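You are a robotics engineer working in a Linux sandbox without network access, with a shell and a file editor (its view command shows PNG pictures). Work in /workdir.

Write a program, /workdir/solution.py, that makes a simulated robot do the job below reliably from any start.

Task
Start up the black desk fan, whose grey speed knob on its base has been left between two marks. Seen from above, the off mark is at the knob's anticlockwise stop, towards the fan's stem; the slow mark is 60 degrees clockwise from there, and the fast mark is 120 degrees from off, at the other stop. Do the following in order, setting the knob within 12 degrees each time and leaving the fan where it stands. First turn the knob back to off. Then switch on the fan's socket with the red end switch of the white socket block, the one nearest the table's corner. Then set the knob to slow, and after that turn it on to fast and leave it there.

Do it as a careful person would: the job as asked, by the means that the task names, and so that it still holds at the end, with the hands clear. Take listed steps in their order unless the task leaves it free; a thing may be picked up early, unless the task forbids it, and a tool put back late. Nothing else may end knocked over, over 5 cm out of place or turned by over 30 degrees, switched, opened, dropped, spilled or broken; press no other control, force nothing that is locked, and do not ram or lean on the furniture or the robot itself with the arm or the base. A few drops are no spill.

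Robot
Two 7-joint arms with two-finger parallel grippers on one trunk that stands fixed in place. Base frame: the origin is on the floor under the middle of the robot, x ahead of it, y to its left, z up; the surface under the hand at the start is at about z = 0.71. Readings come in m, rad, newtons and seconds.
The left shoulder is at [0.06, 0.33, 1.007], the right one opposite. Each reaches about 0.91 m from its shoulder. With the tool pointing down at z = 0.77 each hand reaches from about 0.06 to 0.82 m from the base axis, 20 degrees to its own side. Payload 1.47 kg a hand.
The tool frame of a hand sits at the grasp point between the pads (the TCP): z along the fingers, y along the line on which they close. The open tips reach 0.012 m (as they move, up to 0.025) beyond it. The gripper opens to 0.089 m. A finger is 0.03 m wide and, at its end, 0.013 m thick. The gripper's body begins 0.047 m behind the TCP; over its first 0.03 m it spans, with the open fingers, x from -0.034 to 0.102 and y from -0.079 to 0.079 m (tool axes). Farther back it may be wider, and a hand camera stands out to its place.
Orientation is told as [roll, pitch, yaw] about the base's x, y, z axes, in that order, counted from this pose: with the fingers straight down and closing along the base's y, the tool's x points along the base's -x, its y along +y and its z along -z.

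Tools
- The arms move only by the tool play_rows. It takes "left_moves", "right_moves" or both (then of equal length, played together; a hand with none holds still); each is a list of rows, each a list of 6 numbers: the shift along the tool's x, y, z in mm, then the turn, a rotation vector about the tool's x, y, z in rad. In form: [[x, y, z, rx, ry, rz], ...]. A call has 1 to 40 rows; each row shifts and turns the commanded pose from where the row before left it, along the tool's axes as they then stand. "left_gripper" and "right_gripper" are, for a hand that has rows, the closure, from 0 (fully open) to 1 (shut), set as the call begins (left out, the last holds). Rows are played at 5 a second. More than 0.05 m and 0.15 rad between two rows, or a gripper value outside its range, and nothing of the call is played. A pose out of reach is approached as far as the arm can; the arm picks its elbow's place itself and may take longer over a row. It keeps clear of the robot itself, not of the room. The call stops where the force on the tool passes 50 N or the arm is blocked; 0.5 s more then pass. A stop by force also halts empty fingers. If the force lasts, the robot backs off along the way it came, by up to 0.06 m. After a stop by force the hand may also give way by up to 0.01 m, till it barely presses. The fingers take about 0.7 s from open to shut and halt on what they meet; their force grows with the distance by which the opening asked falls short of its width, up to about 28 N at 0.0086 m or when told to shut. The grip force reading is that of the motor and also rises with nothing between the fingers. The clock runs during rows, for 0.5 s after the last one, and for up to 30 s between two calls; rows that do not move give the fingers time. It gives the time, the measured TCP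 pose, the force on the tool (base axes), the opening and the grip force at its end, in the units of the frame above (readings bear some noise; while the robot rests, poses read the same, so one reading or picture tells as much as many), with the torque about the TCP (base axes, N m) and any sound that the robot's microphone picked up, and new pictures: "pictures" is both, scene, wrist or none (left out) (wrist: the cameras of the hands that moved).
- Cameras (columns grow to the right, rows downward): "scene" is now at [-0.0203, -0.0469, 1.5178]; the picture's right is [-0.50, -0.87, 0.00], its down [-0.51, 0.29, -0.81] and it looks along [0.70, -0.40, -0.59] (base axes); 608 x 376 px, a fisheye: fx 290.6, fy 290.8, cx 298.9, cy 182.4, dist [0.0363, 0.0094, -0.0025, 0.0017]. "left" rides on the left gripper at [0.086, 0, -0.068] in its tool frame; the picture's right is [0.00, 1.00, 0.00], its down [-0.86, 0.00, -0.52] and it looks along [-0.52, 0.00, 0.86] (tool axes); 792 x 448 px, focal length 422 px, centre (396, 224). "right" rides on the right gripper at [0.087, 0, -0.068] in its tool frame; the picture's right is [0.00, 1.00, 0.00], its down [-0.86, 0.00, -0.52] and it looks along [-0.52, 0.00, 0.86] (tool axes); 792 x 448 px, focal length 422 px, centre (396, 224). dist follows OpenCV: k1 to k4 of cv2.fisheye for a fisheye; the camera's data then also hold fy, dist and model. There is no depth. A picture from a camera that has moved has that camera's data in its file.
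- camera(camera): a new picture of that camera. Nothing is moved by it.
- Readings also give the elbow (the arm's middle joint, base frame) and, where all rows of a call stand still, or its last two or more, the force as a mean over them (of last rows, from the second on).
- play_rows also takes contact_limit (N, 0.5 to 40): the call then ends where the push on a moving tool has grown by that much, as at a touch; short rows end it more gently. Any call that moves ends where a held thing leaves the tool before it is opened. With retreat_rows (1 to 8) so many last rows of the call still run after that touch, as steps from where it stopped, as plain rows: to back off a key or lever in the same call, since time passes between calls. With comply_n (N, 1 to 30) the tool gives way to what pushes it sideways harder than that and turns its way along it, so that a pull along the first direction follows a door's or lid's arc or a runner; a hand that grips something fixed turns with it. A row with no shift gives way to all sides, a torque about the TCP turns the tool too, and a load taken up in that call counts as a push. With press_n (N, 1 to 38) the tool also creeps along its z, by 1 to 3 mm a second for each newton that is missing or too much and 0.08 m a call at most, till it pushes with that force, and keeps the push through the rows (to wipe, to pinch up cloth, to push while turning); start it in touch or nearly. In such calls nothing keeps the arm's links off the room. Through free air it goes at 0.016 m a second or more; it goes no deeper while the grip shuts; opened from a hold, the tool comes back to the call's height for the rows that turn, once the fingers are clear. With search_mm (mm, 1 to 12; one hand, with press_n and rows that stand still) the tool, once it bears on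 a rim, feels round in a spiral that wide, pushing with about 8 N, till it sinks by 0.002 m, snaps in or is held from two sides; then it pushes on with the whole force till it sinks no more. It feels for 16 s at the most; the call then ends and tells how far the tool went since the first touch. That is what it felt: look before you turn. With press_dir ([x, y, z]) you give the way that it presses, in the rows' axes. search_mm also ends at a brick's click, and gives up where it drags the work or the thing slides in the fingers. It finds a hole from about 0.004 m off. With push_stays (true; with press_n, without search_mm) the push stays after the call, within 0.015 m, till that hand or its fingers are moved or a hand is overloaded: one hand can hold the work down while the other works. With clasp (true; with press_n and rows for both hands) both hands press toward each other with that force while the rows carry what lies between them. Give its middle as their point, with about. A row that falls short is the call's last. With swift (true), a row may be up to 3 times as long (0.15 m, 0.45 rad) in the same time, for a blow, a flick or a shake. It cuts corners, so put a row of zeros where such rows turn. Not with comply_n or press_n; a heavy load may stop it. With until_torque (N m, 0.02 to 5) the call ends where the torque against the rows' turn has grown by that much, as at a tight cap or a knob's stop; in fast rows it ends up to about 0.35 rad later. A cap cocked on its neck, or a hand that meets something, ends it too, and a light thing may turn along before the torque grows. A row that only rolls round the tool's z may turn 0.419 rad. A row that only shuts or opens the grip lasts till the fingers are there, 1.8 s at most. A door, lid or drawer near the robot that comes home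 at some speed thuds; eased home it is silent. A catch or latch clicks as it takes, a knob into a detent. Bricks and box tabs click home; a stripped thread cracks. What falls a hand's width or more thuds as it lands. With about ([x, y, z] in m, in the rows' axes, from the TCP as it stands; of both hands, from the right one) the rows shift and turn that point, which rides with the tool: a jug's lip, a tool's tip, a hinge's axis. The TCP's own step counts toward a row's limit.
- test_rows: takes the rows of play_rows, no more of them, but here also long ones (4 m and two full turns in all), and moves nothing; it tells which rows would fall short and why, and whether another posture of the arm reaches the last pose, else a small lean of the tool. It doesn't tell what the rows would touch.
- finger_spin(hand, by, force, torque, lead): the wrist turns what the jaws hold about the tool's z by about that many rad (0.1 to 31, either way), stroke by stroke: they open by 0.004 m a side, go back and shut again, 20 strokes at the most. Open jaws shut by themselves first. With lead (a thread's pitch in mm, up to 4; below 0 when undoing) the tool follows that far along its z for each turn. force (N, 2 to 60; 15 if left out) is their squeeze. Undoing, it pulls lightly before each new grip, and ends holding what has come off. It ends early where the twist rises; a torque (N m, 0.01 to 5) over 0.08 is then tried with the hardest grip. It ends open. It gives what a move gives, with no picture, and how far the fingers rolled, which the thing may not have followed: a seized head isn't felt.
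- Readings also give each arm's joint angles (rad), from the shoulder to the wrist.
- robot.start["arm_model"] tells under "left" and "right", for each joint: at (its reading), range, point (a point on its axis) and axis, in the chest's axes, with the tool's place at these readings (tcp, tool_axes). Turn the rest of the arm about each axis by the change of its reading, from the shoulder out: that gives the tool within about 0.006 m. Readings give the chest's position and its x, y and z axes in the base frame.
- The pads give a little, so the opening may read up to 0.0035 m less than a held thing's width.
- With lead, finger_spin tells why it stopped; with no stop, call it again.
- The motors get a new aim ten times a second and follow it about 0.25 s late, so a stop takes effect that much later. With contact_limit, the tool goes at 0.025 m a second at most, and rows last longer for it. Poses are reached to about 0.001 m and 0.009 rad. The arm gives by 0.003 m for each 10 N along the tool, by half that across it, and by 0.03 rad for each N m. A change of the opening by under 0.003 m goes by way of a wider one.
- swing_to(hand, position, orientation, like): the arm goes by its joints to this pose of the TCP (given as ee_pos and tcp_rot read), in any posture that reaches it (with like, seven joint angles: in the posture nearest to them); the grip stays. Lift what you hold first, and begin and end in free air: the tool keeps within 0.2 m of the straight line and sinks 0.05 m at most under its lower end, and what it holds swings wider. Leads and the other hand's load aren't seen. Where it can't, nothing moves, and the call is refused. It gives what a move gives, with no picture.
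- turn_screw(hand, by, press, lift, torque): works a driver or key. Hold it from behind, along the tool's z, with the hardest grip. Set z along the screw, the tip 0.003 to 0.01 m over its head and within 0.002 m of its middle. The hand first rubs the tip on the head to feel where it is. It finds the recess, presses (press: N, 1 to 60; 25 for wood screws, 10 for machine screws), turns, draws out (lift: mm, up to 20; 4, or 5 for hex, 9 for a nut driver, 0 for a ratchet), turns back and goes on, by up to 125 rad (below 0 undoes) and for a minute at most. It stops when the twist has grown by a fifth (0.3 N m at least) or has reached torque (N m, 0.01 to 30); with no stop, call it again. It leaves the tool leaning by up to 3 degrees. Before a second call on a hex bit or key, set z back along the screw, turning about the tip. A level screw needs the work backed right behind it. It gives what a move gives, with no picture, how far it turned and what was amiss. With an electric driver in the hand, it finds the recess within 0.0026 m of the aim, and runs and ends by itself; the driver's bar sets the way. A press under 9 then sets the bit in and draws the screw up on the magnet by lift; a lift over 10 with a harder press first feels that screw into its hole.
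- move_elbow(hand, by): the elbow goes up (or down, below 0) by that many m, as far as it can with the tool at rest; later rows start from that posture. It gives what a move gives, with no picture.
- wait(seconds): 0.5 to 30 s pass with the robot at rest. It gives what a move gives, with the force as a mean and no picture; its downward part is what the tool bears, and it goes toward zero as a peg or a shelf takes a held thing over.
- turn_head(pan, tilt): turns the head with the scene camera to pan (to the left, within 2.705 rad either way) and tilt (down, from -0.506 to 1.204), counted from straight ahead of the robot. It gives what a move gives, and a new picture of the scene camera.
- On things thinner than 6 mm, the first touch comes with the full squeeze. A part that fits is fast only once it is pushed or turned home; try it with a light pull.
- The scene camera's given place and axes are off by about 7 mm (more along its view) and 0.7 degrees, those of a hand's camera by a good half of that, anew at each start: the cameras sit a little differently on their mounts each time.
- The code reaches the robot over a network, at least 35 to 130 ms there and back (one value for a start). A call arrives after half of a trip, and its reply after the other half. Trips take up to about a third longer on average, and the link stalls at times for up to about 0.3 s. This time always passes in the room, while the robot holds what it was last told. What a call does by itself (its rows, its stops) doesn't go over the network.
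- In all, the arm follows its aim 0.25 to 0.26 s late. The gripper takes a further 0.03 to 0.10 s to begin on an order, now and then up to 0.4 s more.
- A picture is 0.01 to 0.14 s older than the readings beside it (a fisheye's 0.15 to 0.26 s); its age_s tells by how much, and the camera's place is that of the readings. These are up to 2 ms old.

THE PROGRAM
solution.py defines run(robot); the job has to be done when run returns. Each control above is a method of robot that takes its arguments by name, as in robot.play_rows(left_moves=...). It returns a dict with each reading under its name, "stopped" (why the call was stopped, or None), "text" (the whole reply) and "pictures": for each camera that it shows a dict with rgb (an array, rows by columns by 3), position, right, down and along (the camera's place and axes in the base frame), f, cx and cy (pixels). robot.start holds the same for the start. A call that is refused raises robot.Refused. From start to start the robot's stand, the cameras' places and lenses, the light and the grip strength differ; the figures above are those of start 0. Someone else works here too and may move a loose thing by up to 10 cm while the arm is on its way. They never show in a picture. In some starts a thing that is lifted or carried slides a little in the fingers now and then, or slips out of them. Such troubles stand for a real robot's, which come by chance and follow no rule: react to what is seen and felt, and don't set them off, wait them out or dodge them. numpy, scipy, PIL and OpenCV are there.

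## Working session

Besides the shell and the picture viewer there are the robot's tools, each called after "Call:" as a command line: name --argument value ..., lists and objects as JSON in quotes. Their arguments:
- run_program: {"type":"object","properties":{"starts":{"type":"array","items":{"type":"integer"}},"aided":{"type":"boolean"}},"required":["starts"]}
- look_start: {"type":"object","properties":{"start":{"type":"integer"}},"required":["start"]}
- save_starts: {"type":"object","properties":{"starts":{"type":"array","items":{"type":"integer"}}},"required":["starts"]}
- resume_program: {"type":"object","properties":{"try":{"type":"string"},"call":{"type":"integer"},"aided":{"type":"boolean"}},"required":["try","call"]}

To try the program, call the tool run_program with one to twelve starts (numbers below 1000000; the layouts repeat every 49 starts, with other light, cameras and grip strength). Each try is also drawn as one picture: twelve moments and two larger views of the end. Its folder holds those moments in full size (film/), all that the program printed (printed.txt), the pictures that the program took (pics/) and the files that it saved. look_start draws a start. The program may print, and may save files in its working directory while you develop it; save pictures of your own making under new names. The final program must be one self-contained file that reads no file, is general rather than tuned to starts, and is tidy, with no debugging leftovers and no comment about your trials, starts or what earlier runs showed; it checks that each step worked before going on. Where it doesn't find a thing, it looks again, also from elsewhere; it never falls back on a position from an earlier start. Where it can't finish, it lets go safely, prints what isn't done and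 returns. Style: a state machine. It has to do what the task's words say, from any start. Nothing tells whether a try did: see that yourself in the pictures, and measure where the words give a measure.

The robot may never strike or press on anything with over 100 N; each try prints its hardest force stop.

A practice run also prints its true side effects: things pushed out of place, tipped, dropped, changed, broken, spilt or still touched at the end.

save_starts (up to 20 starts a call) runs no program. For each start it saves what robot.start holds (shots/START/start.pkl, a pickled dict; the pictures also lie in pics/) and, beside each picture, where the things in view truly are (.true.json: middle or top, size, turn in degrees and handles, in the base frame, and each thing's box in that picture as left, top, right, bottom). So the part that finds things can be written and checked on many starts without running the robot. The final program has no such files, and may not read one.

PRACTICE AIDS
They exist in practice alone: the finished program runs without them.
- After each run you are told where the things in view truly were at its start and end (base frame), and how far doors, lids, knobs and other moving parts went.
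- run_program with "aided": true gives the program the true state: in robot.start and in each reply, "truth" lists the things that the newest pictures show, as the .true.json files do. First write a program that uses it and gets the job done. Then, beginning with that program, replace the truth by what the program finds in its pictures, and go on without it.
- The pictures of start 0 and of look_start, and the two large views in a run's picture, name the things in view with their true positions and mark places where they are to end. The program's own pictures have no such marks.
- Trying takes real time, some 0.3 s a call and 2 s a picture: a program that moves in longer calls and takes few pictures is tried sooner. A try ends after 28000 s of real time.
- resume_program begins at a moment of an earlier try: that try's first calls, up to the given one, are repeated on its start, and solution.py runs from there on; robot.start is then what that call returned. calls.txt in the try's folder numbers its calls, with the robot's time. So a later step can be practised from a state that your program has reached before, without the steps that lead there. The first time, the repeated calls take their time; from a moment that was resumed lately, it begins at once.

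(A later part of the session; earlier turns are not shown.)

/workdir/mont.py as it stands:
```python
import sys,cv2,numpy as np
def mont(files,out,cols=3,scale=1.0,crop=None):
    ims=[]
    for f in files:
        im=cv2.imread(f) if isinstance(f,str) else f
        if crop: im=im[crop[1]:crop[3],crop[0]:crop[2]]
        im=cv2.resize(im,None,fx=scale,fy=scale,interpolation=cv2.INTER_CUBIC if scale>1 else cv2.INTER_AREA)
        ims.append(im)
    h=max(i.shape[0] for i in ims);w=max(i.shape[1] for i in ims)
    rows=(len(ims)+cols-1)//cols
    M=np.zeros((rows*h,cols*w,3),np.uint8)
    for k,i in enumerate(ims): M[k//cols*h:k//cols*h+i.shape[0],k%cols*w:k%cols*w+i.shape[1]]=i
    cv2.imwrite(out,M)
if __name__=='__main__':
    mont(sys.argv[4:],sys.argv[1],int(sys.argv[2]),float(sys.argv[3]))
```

View /workdir/v/a.png

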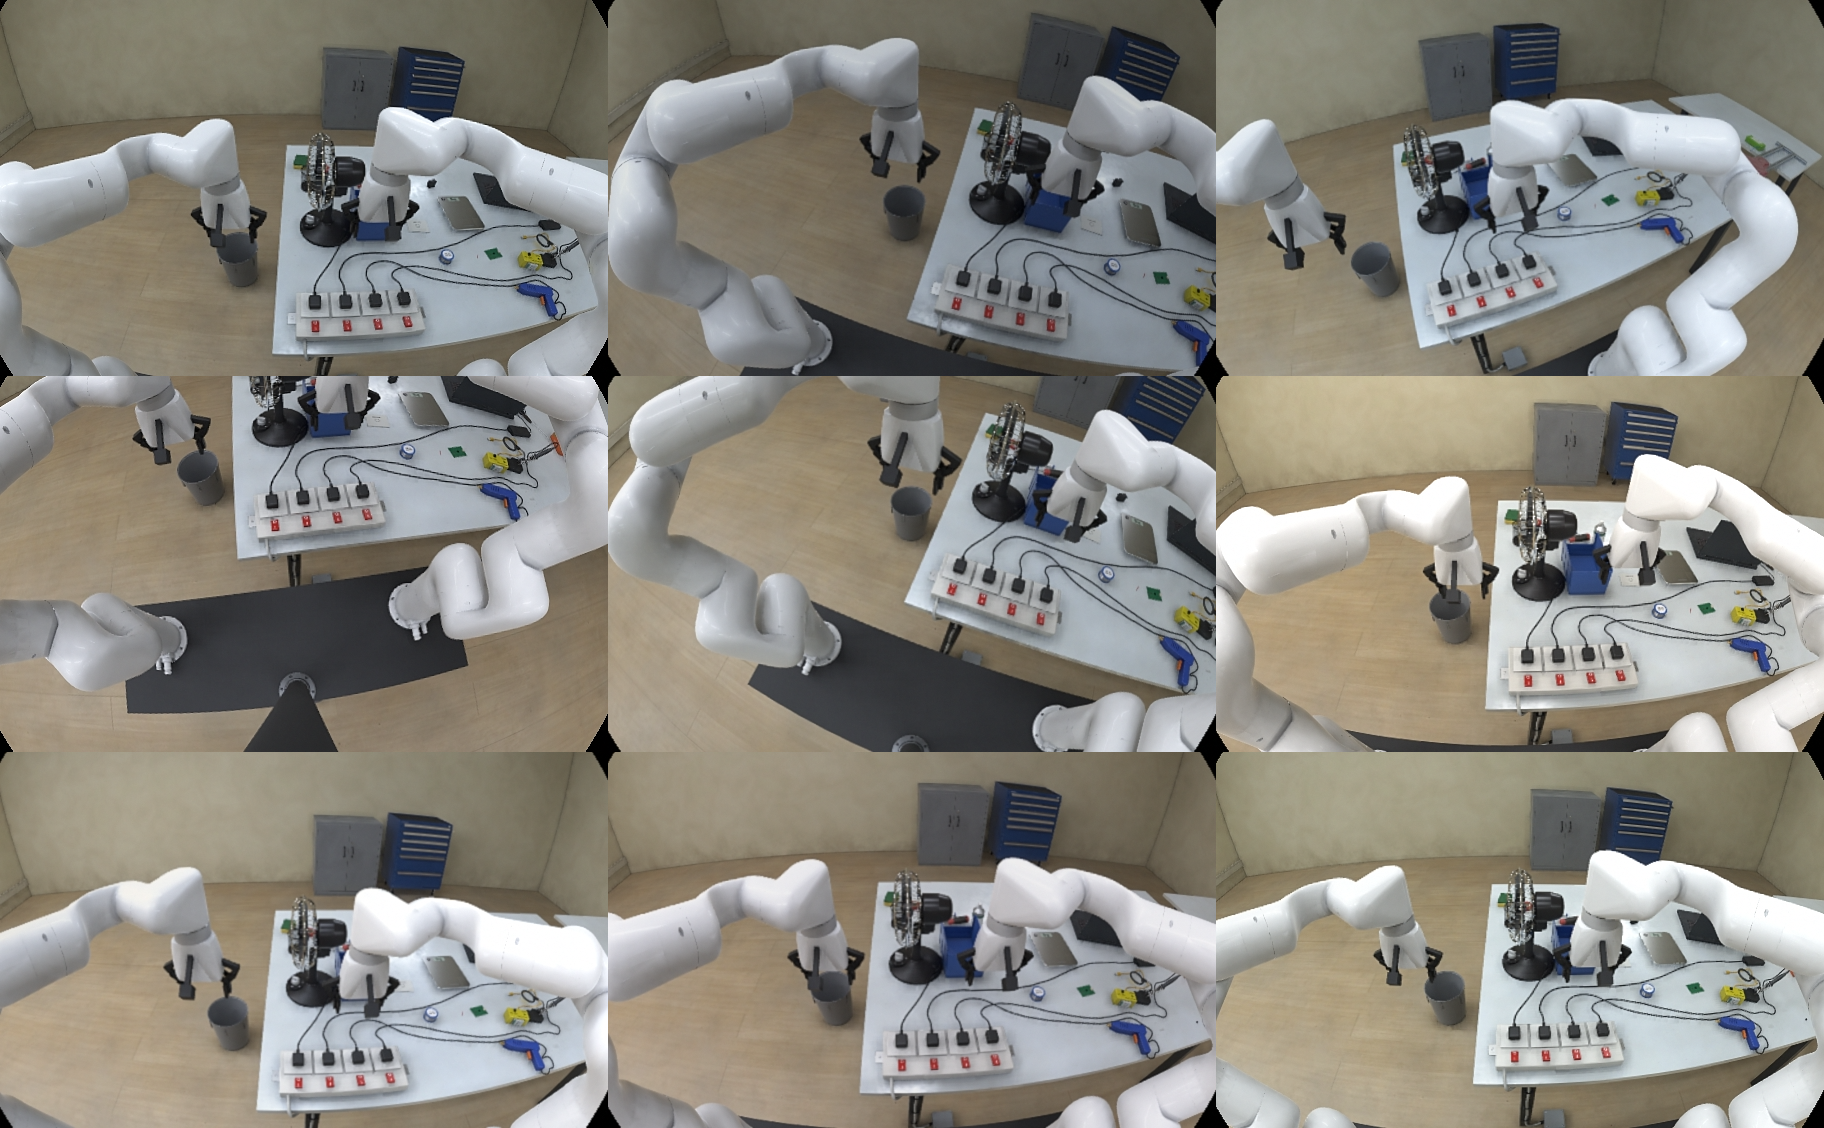

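View /workdir/v/b.png

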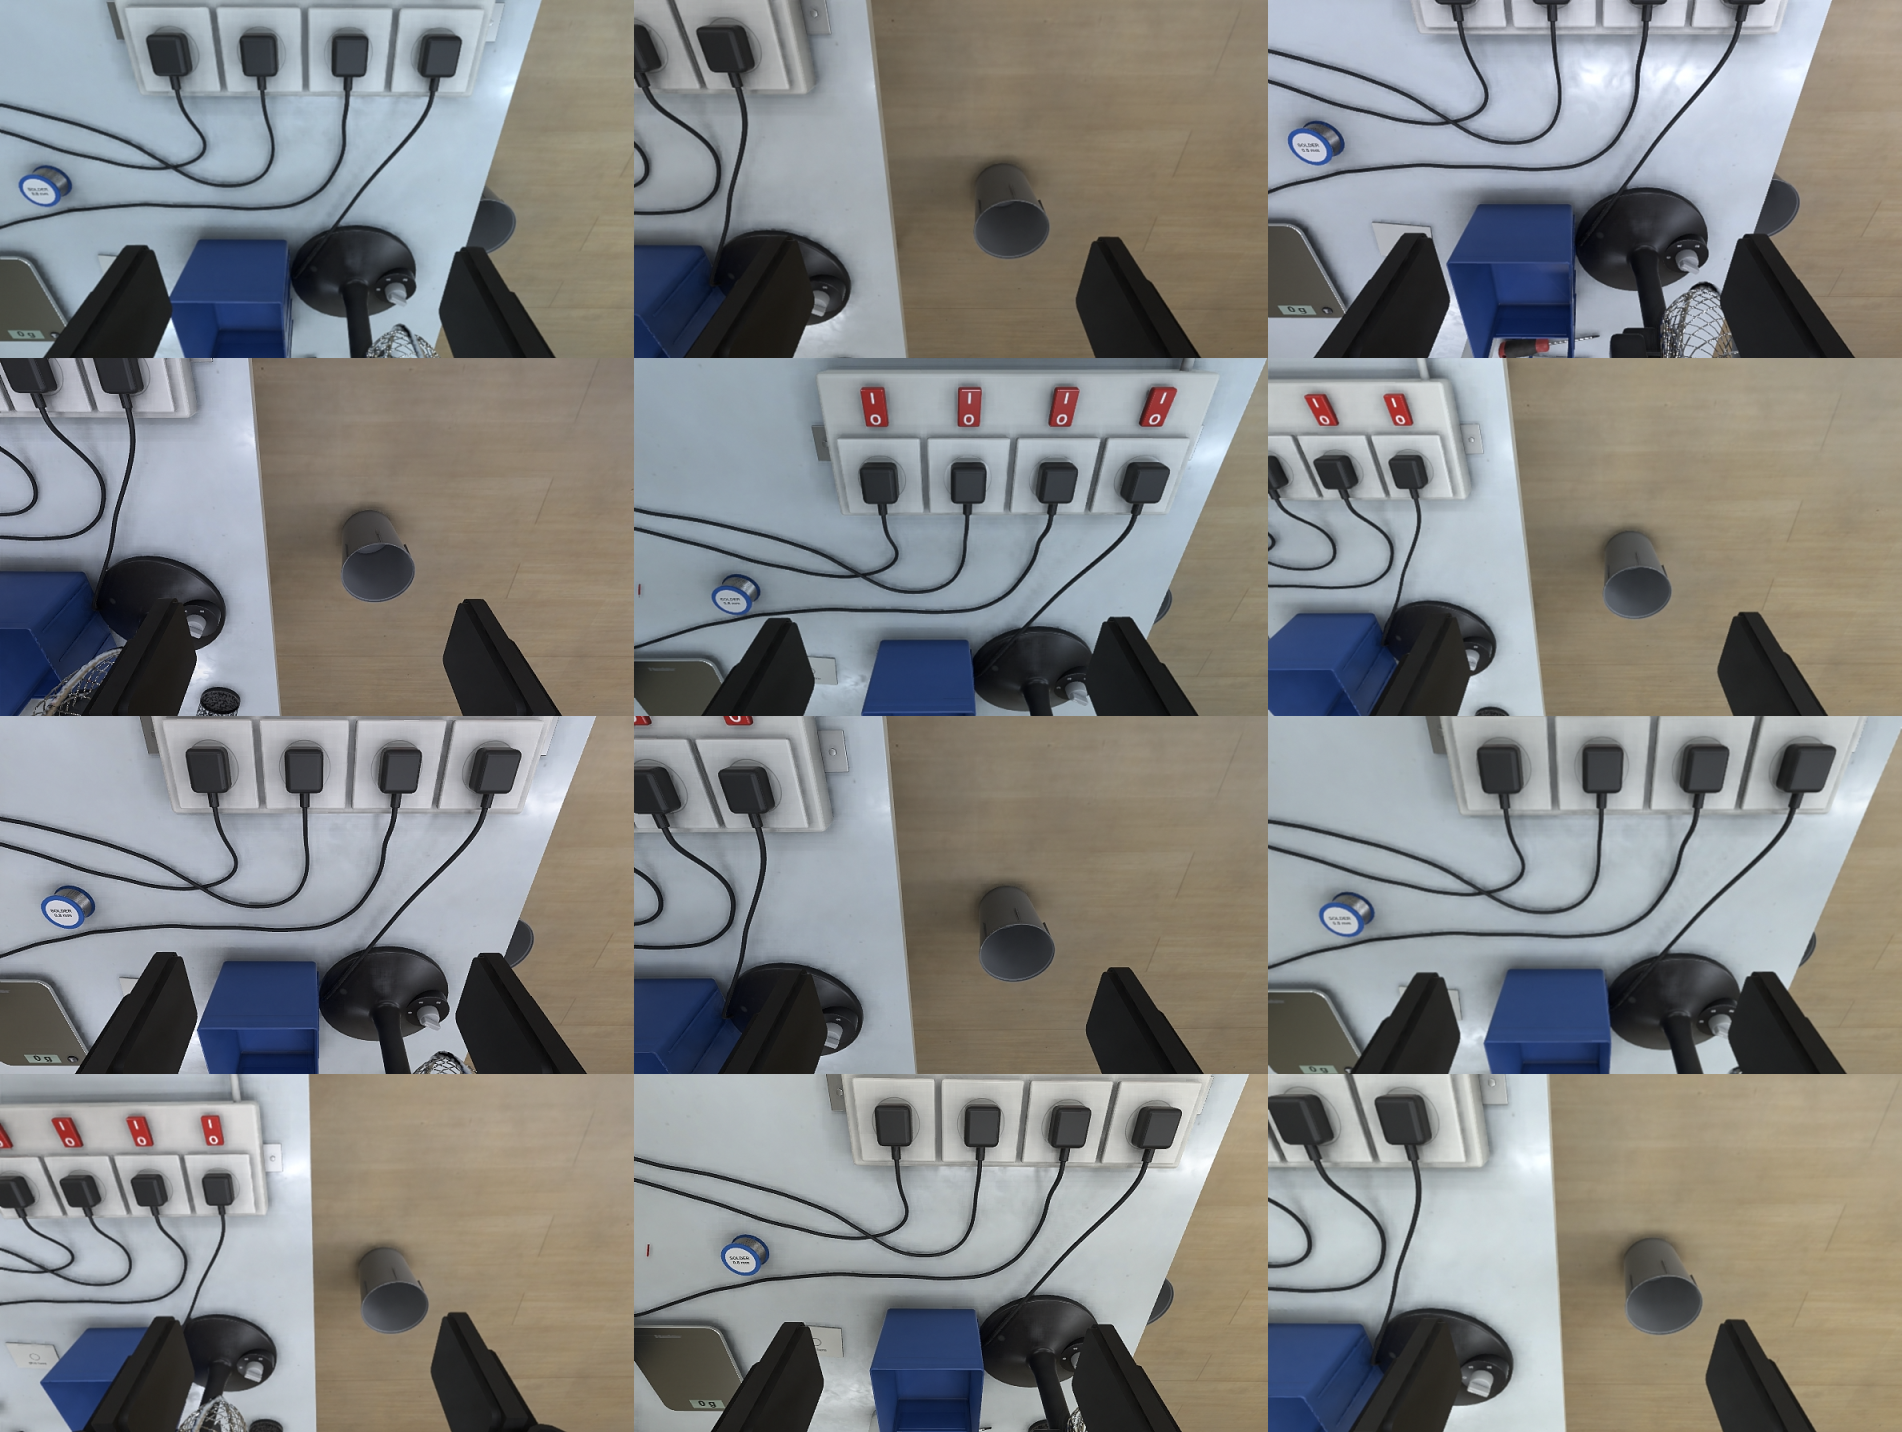

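```bash
cd /workdir; cat > kin.py <<'E'
import numpy as np,pickle
from scipy.spatial.transform import Rotation as Rot
from scipy.optimize import least_squares
R0=np.diag([-1.,1,-1])
def rpy2R(r): return Rot.from_euler('xyz',r).as_matrix()@R0
def R2rpy(R): return Rot.from_matrix(R@R0).as_euler('xyz')
class Arm:
    def __init__(s,start,side):
        m=start['arm_model'][side]
        s.at=np.array(m['at']);s.pt=np.array(m['point'])+start['chest position'];s.ax=np.array(m['axis']);s.ax/=np.linalg.norm(s.ax,axis=1)[:,None]
        s.tcp=np.array(m['tcp'])+start['chest position'];s.R=np.array(m['tool_axes']).T;s.rng=np.array(m['range'])
    def fk(s,q,all=False):
        R=np.eye(3);t=np.zeros(3);P=[]
        for i in range(7):
            P.append(R@s.pt[i]+t)
            Ri=Rot.from_rotvec(s.ax[i]*(q[i]-s.at[i])).as_matrix()
            t=R@(s.pt[i]-Ri@s.pt[i])+t;R=R@Ri
        if all: return R@s.tcp+t,R@s.R,np.array(P)
        return R@s.tcp+t,R@s.R
    def ik(s,p,R,q0=None,w=1e-3):
        q0=s.at if q0 is None else np.array(q0)
        def f(q):
            a,b=s.fk(q)
            return np.r_[a-p,0.2*Rot.from_matrix(b@R.T).as_rotvec(),w*(q-q0)]
        r=least_squares(f,np.clip(q0,s.rng[:,0]+.03,s.rng[:,1]-.03),bounds=(s.rng[:,0]+.02,s.rng[:,1]-.02))
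        return r.x,np.linalg.norm(r.fun[:6])
def tilted(az,tilt,flip=False):
    # az: direction from TCP to wrist; camera underneath unless flip
    a=np.radians(az);t=np.radians(tilt)
    h=np.array([np.cos(a),np.sin(a),0]);up=np.array([0,0,1.])
    z=-(h*np.sin(t)+up*np.cos(t));x=h*np.cos(t)-up*np.sin(t)
    if flip:x=-x
    return np.c_[x,np.cross(z,x),z]
if __name__=='__main__':
    st=pickle.load(open('shots/0/start.pkl','rb'))
    A=Arm(st,'left')
    for k in ([.83,.006,.76],[.78,-.044,.76],[.73,.006,.76]):
      for tilt in (25,35,45,55,70):
        print(k,tilt,[(az,int(1000*A.ik(np.array(k),tilted(az,tilt))[1])) for az in range(75,230,15)])
E
python3 kin.py
```

```text
[0.83, 0.006, 0.76] 25 [(75, 173), (90, 145), (105, 111), (120, 74), (135, 38), (150, 14), (165, 12), (180, 17), (195, 26), (210, 38), (225, 52)]
[0.83, 0.006, 0.76] 35 [(75, 156), (90, 143), (105, 106), (120, 66), (135, 27), (150, 0), (165, 0), (180, 0), (195, 11), (210, 28), (225, 48)]
[0.83, 0.006, 0.76] 45 [(75, 158), (90, 130), (105, 102), (120, 76), (135, 19), (150, 0), (165, 0), (180, 0), (195, 0), (210, 20), (225, 45)]
[0.83, 0.006, 0.76] 55 [(75, 162), (90, 129), (105, 96), (120, 65), (135, 14), (150, 0), (165, 0), (180, 0), (195, 0), (210, 16), (225, 45)]
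[0.83, 0.006, 0.76] 70 [(75, 170), (90, 133), (105, 95), (120, 58), (135, 16), (150, 0), (165, 0), (180, 0), (195, 0), (210, 15), (225, 48)]
[0.78, -0.044, 0.76] 25 [(75, 135), (90, 127), (105, 90), (120, 52), (135, 15), (150, 0), (165, 0), (180, 1), (195, 12), (210, 25), (225, 41)]
[0.78, -0.044, 0.76] 35 [(75, 134), (90, 111), (105, 85), (120, 44), (135, 3), (150, 0), (165, 0), (180, 0), (195, 0), (210, 17), (225, 38)]
[0.78, -0.044, 0.76] 45 [(75, 135), (90, 106), (105, 78), (120, 38), (135, 0), (150, 0), (165, 0), (180, 0), (195, 0), (210, 11), (225, 37)]
[0.78, -0.044, 0.76] 55 [(75, 138), (90, 104), (105, 71), (120, 40), (135, 0), (150, 0), (165, 0), (180, 0), (195, 0), (210, 7), (225, 38)]
[0.78, -0.044, 0.76] 70 [(75, 145), (90, 107), (105, 69), (120, 32), (135, 0), (150, 0), (165, 0), (180, 0), (195, 0), (210, 8), (225, 43)]
[0.73, 0.006, 0.76] 25 [(75, 96), (90, 79), (105, 74), (120, 33), (135, 0), (150, 0), (165, 0), (180, 0), (195, 0), (210, 0), (225, 0)]
[0.73, 0.006, 0.76] 35 [(75, 96), (90, 72), (105, 50), (120, 27), (135, 0), (150, 0), (165, 0), (180, 0), (195, 0), (210, 0), (225, 0)]
[0.73, 0.006, 0.76] 45 [(75, 98), (90, 69), (105, 40), (120, 14), (135, 0), (150, 0), (165, 0), (180, 0), (195, 0), (210, 0), (225, 0)]
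[0.73, 0.006, 0.76] 55 [(75, 102), (90, 68), (105, 34), (120, 2), (135, 0), (150, 0), (165, 0), (180, 0), (195, 0), (210, 0), (225, 0)]
[0.73, 0.006, 0.76] 70 [(75, 110), (90, 72), (105, 34), (120, 0), (135, 0), (150, 0), (165, 0), (180, 0), (195, 0), (210, 0), (225, 0)]
```

```bash
cd /workdir; cat > reach.py <<'E'
from kin import *
st=pickle.load(open('shots/0/start.pkl','rb'))
A=Arm(st,'left')
np.set_printoptions(precision=2,suppress=True,linewidth=200)
for k in ([.83,.006,.76],[.78,-.044,.76]):
  for tilt in (35,50,70):
    for flip in (0,1):
      out=[]
      for az in range(90,230,15):
        best=None
        for j7 in (-2.5,0,2.5):
            q0=A.at.copy();q0[6]=j7
            q,e=A.ik(np.array(k),tilted(az,tilt,flip),q0)
            if best is None or e<best[1]-1e-4:best=(q,e)
        out.append((az,int(1000*best[1]),round(float(best[0][6]),1)))
      print(k,tilt,flip,out)
E
time python3 reach.py
```

```text
[0.83, 0.006, 0.76] 35 0 [(90, 47, 1.7), (105, 27, 2.0), (120, 10, 2.2), (135, 0, 2.4), (150, 0, -3.0), (165, 0, -2.9), (180, 0, -2.6), (195, 11, -2.2), (210, 28, -2.0), (225, 48, -1.7)]
[0.83, 0.006, 0.76] 35 1 [(90, 47, -1.4), (105, 27, -1.2), (120, 10, -0.9), (135, 0, -0.7), (150, 0, -0.4), (165, 0, -0.0), (180, 0, 0.5), (195, 11, 0.9), (210, 28, 1.2), (225, 48, 1.4)]
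[0.83, 0.006, 0.76] 50 0 [(90, 43, 1.6), (105, 16, 1.8), (120, 0, 1.7), (135, 0, 1.8), (150, 0, -3.0), (165, 0, -2.6), (180, 0, -2.2), (195, 0, -1.9), (210, 17, -1.8), (225, 45, -1.6)]
[0.83, 0.006, 0.76] 50 1 [(90, 43, -1.6), (105, 16, -1.4), (120, 0, -1.4), (135, 0, -1.4), (150, 0, -1.0), (165, 0, -0.3), (180, 0, 0.4), (195, 0, 1.2), (210, 17, 1.4), (225, 45, 1.6)]
[0.83, 0.006, 0.76] 70 0 [(90, 47, 1.4), (105, 14, 1.5), (120, 0, 1.1), (135, 0, 0.8), (150, 0, -2.6), (165, 0, -2.5), (180, 0, -1.8), (195, 0, -1.4), (210, 15, -1.5), (225, 48, -1.4)]
[0.83, 0.006, 0.76] 70 1 [(90, 47, -1.7), (105, 14, -1.7), (120, 0, -2.1), (135, 0, -2.3), (150, 0, -2.4), (165, 0, -1.4), (180, 0, 0.7), (195, 0, 2.0), (210, 15, 1.7), (225, 48, 1.7)]
[0.78, -0.044, 0.76] 35 0 [(90, 24, 1.8), (105, 4, 2.0), (120, 0, 2.0), (135, 0, 2.3), (150, 0, -3.0), (165, 0, -2.8), (180, 0, -2.4), (195, 0, -2.1), (210, 17, -1.9), (225, 38, -1.6)]
[0.78, -0.044, 0.76] 35 1 [(90, 24, -1.4), (105, 4, -1.1), (120, 0, -1.1), (135, 0, -0.8), (150, 0, -0.5), (165, 0, -0.0), (180, 0, 0.5), (195, 0, 1.0), (210, 17, 1.3), (225, 38, 1.5)]
[0.78, -0.044, 0.76] 50 0 [(90, 18, 1.6), (105, 0, 1.5), (120, 0, 1.5), (135, 0, -3.0), (150, 0, -2.8), (165, 0, -2.5), (180, 0, -2.1), (195, 0, -1.8), (210, 9, -1.7), (225, 37, -1.5)]
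[0.78, -0.044, 0.76] 50 1 [(90, 18, -1.5), (105, 0, -1.6), (120, 0, -1.6), (135, 0, -1.5), (150, 0, -1.1), (165, 0, -0.3), (180, 0, 0.5), (195, 0, 1.3), (210, 9, 1.4), (225, 37, 1.6)]
[0.78, -0.044, 0.76] 70 0 [(90, 20, 1.4), (105, 0, 1.1), (120, 0, 0.8), (135, 0, -2.4), (150, 0, -2.6), (165, 0, -2.4), (180, 0, -1.8), (195, 0, -1.3), (210, 8, -1.4), (225, 43, -1.4)]
[0.78, -0.044, 0.76] 70 1 [(90, 20, -1.7), (105, 0, -2.1), (120, 0, -2.3), (135, 0, -2.4), (150, 0, -2.5), (165, 0, -1.2), (180, 0, 0.8), (195, 0, 1.7), (210, 8, 1.7), (225, 43, 1.8)]
real	1m50.393s
user	1m44.798s
sys	0m0.139s
```

```bash
cd /workdir; cat > devlib.py <<'E'
import numpy as np,pickle,cv2
from scipy.spatial.transform import Rotation as Rot
np.set_printoptions(precision=4,suppress=True,linewidth=200)
R0=np.diag([-1.,1,-1])
def rpy2R(r): return Rot.from_euler('xyz',r).as_matrix()@R0
def R2rpy(R): return Rot.from_matrix(R@R0).as_euler('xyz')
def tilted(az,tilt,flip=False):
    a=np.radians(az);t=np.radians(tilt)
    h=np.array([np.cos(a),np.sin(a),0]);up=np.array([0,0,1.])
    z=-(h*np.sin(t)+up*np.cos(t));x=h*np.cos(t)-up*np.sin(t)
    if flip:x=-x
    return np.c_[x,np.cross(z,x),z]
class H:
    def __init__(s,robot,side='left'):
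        s.r=robot;s.side=side;s.last=robot.start;s.n=0;s.log=[]
    @property
    def p(s): return np.array(s.last[s.side+'_ee_pos'])
    @property
    def R(s): return rpy2R(s.last[s.side+'_tcp_rot'])
    def rows(s,poses,step=.03,ang=.12):
        p,R=s.p,s.R;rows=[]
        for p1,R1 in poses:
            rv=Rot.from_matrix(R.T@R1).as_rotvec();d=np.array(p1)-p
            n=int(max(1,np.ceil(np.linalg.norm(d)/step),np.ceil(np.linalg.norm(rv)/ang)))
            for i in range(n):
                rows.append([float(v) for v in np.r_[R.T@d/n*1000,rv/n]])
                R=R@Rot.from_rotvec(rv/n).as_matrix()
            p=np.array(p1)
        return rows
    def go(s,poses,step=.03,ang=.12,grip=None,tag='',**kw):
        rows=s.rows(poses,step,ang)
        if grip is not None: kw[s.side+'_gripper']=grip
        for i in range(0,len(rows),40):
            s.last=s.r.play_rows(**{s.side+'_moves':rows[i:i+40]},**kw)
            if s.last['stopped']:break
        s.show(tag,poses[-1])
        return s.last
    def show(s,tag,pose=None):
        L=s.last;k=s.side
        e=''
        if pose is not None: e='err %s %s'%(np.round((s.p-pose[0])*1000,1),np.round(np.degrees(Rot.from_matrix(s.R@pose[1].T).as_rotvec()),1))
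        print(tag,'t',L['time_s'],'p',s.p,e,'F',L[k+'_ft_force'],'M',L[k+'_moment'],'gap',L[k+'_finger_gap'],L[k+'_gripper_force'],'q',L[k+'_joint angles'],'stop',L['stopped'],{a:b for a,b in L.items() if not a.startswith(('left_','right_','chest','head','time_s','text','pictures','stopped','truth'))})
    def pic(s,name,cam=None):
        r=s.r.camera(camera=cam or s.side)
        pickle.dump({'pic':r['pictures'][cam or s.side],'p':s.p,'R':s.R,'truth':r.get('truth')},open(f'pic_{name}.pkl','wb'))
        return r
def truth(r,name):
    t=r['truth'];t=t['things'] if isinstance(t,dict) else t
    for x in t:
        if x['name']==name:return x
E
cat > ex1.py <<'E'
def run(robot):
    h=H(robot)
    print(type(robot.start['truth']))
    K=np.array(truth(robot.start,'desk fan speed dial')['centre'])
    def at(az,tilt,back,dz=0):
        R=tilted(az,tilt);return (K-R[:,2]*back+[0,0,dz],R)
    h.go([(K+[-.22,.06,.2],R0)],tag='a');r=h.pic('a');print(r['text'])
    h.go([(K+[-.33,.0,.16],tilted(180,59))],tag='b');h.pic('b')
    h.go([(K+[-.2,.0,.10],tilted(180,59))],tag='c');h.pic('c')
    h.go([at(165,50,.16)],tag='d');h.pic('d')
    h.go([at(150,45,.13)],tag='e');h.pic('e')
    print(robot.test_rows(left_moves=h.rows([at(135,40,.12),at(120,40,.12)]))['text'])
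    h.go([at(135,40,.12)],tag='f');h.pic('f')
    h.go([at(135,45,.05)],tag='g');h.pic('g')
    h.go([at(135,45,.12),(K+[-.15,.17,.12],tilted(135,10))],tag='h');h.pic('h')
    r=robot.turn_head(pan=0,tilt=.8);pickle.dump({'pic':r['pictures']['scene']},open('pic_s.pkl','wb'))
    print(r['text'])
E
cat devlib.py ex1.py > solution.py
```

```text
(no output)
```

Call:
run_program --starts '[4]' --aided true

```text
start 4: the program ran to its end; ended at 17 s after 18 calls; force stops 0; side effects: none; picture: runs/005_start4/film.png
truly, at the start (base frame, m): desk fan speed dial middle [0.78, 0.006, 0.757], turned to 30.0 degrees (shut 0.0, open 120.0); fourth socket switch middle [0.345, 0.0, 0.75], turned to -10.0 degrees (shut -10.0, open 10.0); glue gun plug middle [0.415, -0.18, 0.758], turned 90.0 degrees; laptop adapter plug middle [0.415, -0.09, 0.758], turned 90.0 degrees; soldering iron plug middle [0.415, -0.27, 0.758], turned 90.0 degrees; second socket switch middle [0.345, -0.18, 0.75], turned to -10.0 degrees (shut -10.0, open 10.0); third socket switch middle [0.345, -0.09, 0.75], turned to -10.0 degrees (shut -10.0, open 10.0); desk fan plug middle [0.415, 0.0, 0.758], turned 90.0 degrees; first socket switch middle [0.345, -0.27, 0.75], turned to -10.0 degrees (shut -10.0, open 10.0); desk fan cord middle [0.623, -0.08, 0.749]; desk fan vanes middle [0.78, -0.023, 0.975], turned to 0.3 degrees (shut 0.0, open 180.0); desk fan middle [0.78, -0.065, 0.909], turned 180.0 degrees
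truly, at the end (base frame, m): desk fan speed dial middle [0.78, 0.006, 0.757], turned to 30.0 degrees (shut 0.0, open 120.0); fourth socket switch middle [0.345, 0.0, 0.75], turned to -10.0 degrees (shut -10.0, open 10.0); desk fan vanes middle [0.78, -0.023, 0.975], turned to 0.3 degrees (shut 0.0, open 180.0); glue gun plug middle [0.415, -0.18, 0.758], turned 90.0 degrees; laptop adapter plug middle [0.415, -0.09, 0.758], turned 90.0 degrees; desk fan middle [0.78, -0.065, 0.909], turned 180.0 degrees; desk fan cord middle [0.623, -0.08, 0.749]; soldering iron plug middle [0.415, -0.27, 0.758], turned 90.0 degrees; second socket switch middle [0.345, -0.18, 0.75], turned to -10.0 degrees (shut -10.0, open 10.0); desk fan plug middle [0.415, 0.0, 0.758], turned 90.0 degrees; third socket switch middle [0.345, -0.09, 0.75], turned to -10.0 degrees (shut -10.0, open 10.0); first socket switch middle [0.345, -0.27, 0.75], turned to -10.0 degrees (shut -10.0, open 10.0)
truly, parts that move: desk fan speed dial turns from 0 (shut) to 120 (open) degrees: 30 at the start, 30 to 30 on the way, 30 at the end; fourth socket switch turns from -10 (shut) to 10 (open) degrees: -10 at the start, -10 to -10 on the way, -10 at the end; second socket switch turns from -10 (shut) to 10 (open) degrees: -10 at the start, -10 to -10 on the way, -10 at the end; third socket switch turns from -10 (shut) to 10 (open) degrees: -10 at the start, -10 to -10 on the way, -10 at the end; first socket switch turns from -10 (shut) to 10 (open) degrees: -10 at the start, -10 to -10 on the way, -10 at the end; desk fan vanes turns from 0 (shut) to 180 (open) degrees: 0.3 at the start, 0.3 to 0.3 on the way, 0.3 at the end
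 -0.5, 0.0] M [0.04, 0.02, -0.05] gap 0.0889 0.1 q [0.881, 0.414, -0.222, 2.073, -1.927, 0.555, -0.686] stop None {"left joints allow a turn about the tool's z of": [2.443, -3.84]}
d t 7.6 p [0.6602 0.0376 0.8591] err [-1.4 -0.1 -0.7] [-0.1 -0.1  0. ] F [-0.6, 0.9, 0.3] M [0.0, 0.01, -0.05] gap 0.0889 0.1 q [0.585, 0.565, -0.223, 1.742, -2.199, 0.03, -0.764] stop None {"left joints allow a turn about the tool's z of": [3.316, -5.236]}
e t 9.6 p [0.7016 0.0515 0.8491] err [ 1.2 -0.5  0.2] [0.3 0.2 0.1] F [1.0, -0.5, 0.9] M [0.0, 0.01, 0.01] gap 0.0889 0.0 q [0.339, 0.777, -0.089, 1.372, -2.36, -0.309, -0.892] stop None {"left joints allow a turn about the tool's z of": [2.793, -4.363]}
left hand would fall short: row 5, 6 (row 5: the arm is stretched; short by 0.006 m and 0.087 rad; another posture of the arm reaches the last pose)
f t 11.0 p [0.7253 0.0613 0.8491] err [-0.2  0.8  0.2] [-0.1 -0.  -0.4] F [-0.8, 0.3, -0.3] M [0.01, 0.0, -0.03] gap 0.0889 0.1 q [0.279, 1.114, -0.175, 0.756, -2.398, -0.777, -0.951] stop None {"left joints allow a turn about the tool's z of": [2.269, -4.189]}
g t 13.1 p [0.7463 0.0393 0.8072] err [-8.7  8.3 14.8] [0.9 0.9 0.4] F [-0.3, 0.3, -0.3] M [-0.03, 0.01, -0.01] gap 0.0889 0.0 q [0.286, 1.356, -0.253, 0.45, -2.293, -0.773, -0.913] stop None {'left hand out of reach, approached as far as the arm can': 'row 3 (row 3: the arm is stretched; short by 0.019 m and 0.017 rad)', "left joints allow a turn about the tool's z of": [2.094, -4.189]}
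h t 15.4 p [0.6309 0.1783 0.8759] err [ 0.9  2.3 -1.1] [-0.1 -0.1  0. ] F [0.7, 0.5, -0.2] M [0.01, -0.01, 0.04] gap 0.0889 0.1 q [0.342, 1.044, -0.407, 0.74, -2.667, -1.276, -0.745] stop None {"left joints allow a turn about the tool's z of": [2.443, -4.014]}
time_s: 16.9
left_ee_pos: [0.631, 0.1783, 0.8763]
left_tcp_rot: [0.002, -0.173, -0.787]
left_ft_force: [0.4, 0.3, -0.2]
left_moment: [0.01, 0.02, -0.03]
left_finger_gap: 0.0889
left_gripper_force: 0.1
left_joint angles: [0.344, 1.047, -0.41, 0.731, -2.667, -1.281, -0.744]
left_elbow: [0.3273, 0.255, 1.1122]
right_ee_pos: [0.4325, -0.1648, 1.0356]
right_tcp_rot: [0.0, 0.0, 0.0]
right_ft_force: [0.0, 0.5, 0.0]
right_moment: [0.03, -0.01, -0.01]
right_finger_gap: 0.0888
right_gripper_force: 0.1
right_joint angles: [1.443, -0.403, -0.867, 2.086, -0.314, 1.337, -2.45]
right_elbow: [0.088, -0.4189, 1.289]
chest position: [0.0001, 0.0001, 1.0069]
chest axes: [[1.0, 0.0, 0.0], [0.0, 1.0, 0.0], [0.0, 0.0, 1.0]]
head pan, tilt: [0.002, 0.801]
```

```bash
cd /workdir; ls runs/005_start4 runs/005_start4/pics; cat runs/005_start4/printed.txt | head -40; cat runs/005_start4/calls.txt | cut -c1-200; python3 mont.py v/a.png 2 1 runs/005_start4/pics/*left.png
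```

```text
runs/005_start4:
calls.txt
film
film.png
pic_a.pkl
pic_b.pkl
pic_c.pkl
pic_d.pkl
pic_e.pkl
pic_f.pkl
pic_g.pkl
pic_h.pkl
pic_s.pkl
pics
printed.txt
solution.py

runs/005_start4/pics:
000_left.json
000_left.png
000_right.json
000_right.png
000_scene.json
000_scene.png
002_left.json
002_left.png
004_left.json
004_left.png
007_left.json
007_left.png
009_left.json
009_left.png
011_left.json
011_left.png
014_left.json
014_left.png
017_left.json
017_left.png
019_left.json
019_left.png
020_scene.json
020_scene.png
<class 'list'>
a t 2.0 p [0.5612 0.065  0.9568] err [ 1.2 -1.  -0.2] [0.1 0.1 0.1] F [0.6, 0.0, 0.3] M [0.01, 0.02, 0.01] gap 0.0889 0.0 q [0.679, 0.342, -0.227, 1.637, 0.082, 1.175, -2.709] stop None {"left joints allow a turn about the tool's z of": [0.349, -6.283]}
taken
b t 4.5 p [0.4496 0.0073 0.9183] err [-0.4  1.3  1.3] [-0.3  0.1 -0.3] F [-0.1, 0.1, 0.2] M [-0.01, -0.04, 0.02] gap 0.0889 0.1 q [1.002, 0.003, -0.091, 2.435, -1.674, 0.742, -0.845] stop None {"left joints allow a turn about the tool's z of": [2.094, -3.84]}
c t 6.2 p [0.5798 0.0072 0.8567] err [-0.2  1.2 -0.3] [ 0.1 -0.3  0.1] F [0.0, -0.5, 0.0] M [0.04, 0.02, -0.05] gap 0.0889 0.1 q [0.881, 0.414, -0.222, 2.073, -1.927, 0.555, -0.686] stop None {"left joints allow a turn about the tool's z of": [2.443, -3.84]}
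d t 7.6 p [0.6602 0.0376 0.8591] err [-1.4 -0.1 -0.7] [-0.1 -0.1  0. ] F [-0.6, 0.9, 0.3] M [0.0, 0.01, -0.05] gap 0.0889 0.1 q [0.585, 0.565, -0.223, 1.742, -2.199, 0.03, -0.764] stop None {"left joints allow a turn about the tool's z of": [3.316, -5.236]}
e t 9.6 p [0.7016 0.0515 0.8491] err [ 1.2 -0.5  0.2] [0.3 0.2 0.1] F [1.0, -0.5, 0.9] M [0.0, 0.01, 0.01] gap 0.0889 0.0 q [0.339, 0.777, -0.089, 1.372, -2.36, -0.309, -0.892] stop None {"left joints allow a turn about the tool's z of": [2.793, -4.363]}
left hand would fall short: row 5, 6 (row 5: the arm is stretched; short by 0.006 m and 0.087 rad; another posture of the arm reaches the last pose)
f t 11.0 p [0.7253 0.0613 0.8491] err [-0.2  0.8  0.2] [-0.1 -0.  -0.4] F [-0.8, 0.3, -0.3] M [0.01, 0.0, -0.03] gap 0.0889 0.1 q [0.279, 1.114, -0.175, 0.756, -2.398, -0.777, -0.951] stop None {"left joints allow a turn about the tool's z of": [2.269, -4.189]}
g t 13.1 p [0.7463 0.0393 0.8072] err [-8.7  8.3 14.8] [0.9 0.9 0.4] F [-0.3, 0.3, -0.3] M [-0.03, 0.01, -0.01] gap 0.0889 0.0 q [0.286, 1.356, -0.253, 0.45, -2.293, -0.773, -0.913] stop None {'left hand out of reach, approached as far as the arm can': 'row 3 (row 3: the arm is stretched; short by 0.019 m and 0.017 rad)', "left joints allow a turn about the tool's z of": [2.094, -4.189]}
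h t 15.4 p [0.6309 0.1783 0.8759] err [ 0.9  2.3 -1.1] [-0.1 -0.1  0. ] F [0.7, 0.5, -0.2] M [0.01, -0.01, 0.04] gap 0.0889 0.1 q [0.342, 1.044, -0.407, 0.74, -2.667, -1.276, -0.745] stop None {"left joints allow a turn about the tool's z of": [2.443, -4.014]}
time_s: 16.9
left_ee_pos: [0.631, 0.1783, 0.8763]
left_tcp_rot: [0.002, -0.173, -0.787]
left_ft_force: [0.4, 0.3, -0.2]
left_moment: [0.01, 0.02, -0.03]
left_finger_gap: 0.0889
left_gripper_force: 0.1
left_joint angles: [0.344, 1.047, -0.41, 0.731, -2.667, -1.281, -0.744]
left_elbow: [0.3273, 0.255, 1.1122]
right_ee_pos: [0.4325, -0.1648, 1.0356]
right_tcp_rot: [0.0, 0.0, 0.0]
right_ft_force: [0.0, 0.5, 0.0]
right_moment: [0.03, -0.01, -0.01]
right_finger_gap: 0.0888
right_gripper_force: 0.1
right_joint angles: [1.443, -0.403, -0.867, 2.086, -0.314, 1.337, -2.45]
right_elbow: [0.088, -0.4189, 1.289]
chest position: [0.0001, 0.0001, 1.0069]
chest axes: [[1.0, 0.0, 0.0], [0.0, 1.0, 0.0], [0.0, 0.0, 1.0]]
head pan, tilt: [0.002, 0.801]
1 2.0 s play_rows
2 2.1 s camera
3 4.5 s play_rows
4 4.6 s camera
5 6.2 s play_rows
6 6.2 s camera
7 7.6 s play_rows
8 7.7 s camera
9 9.6 s play_rows
10 9.7 s camera
11 9.8 s test_rows
12 11.0 s play_rows
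13 11.1 s camera
14 13.1 s play_rows
15 13.1 s camera
16 15.4 s play_rows
17 15.5 s camera
18 16.9 s turn_head
```

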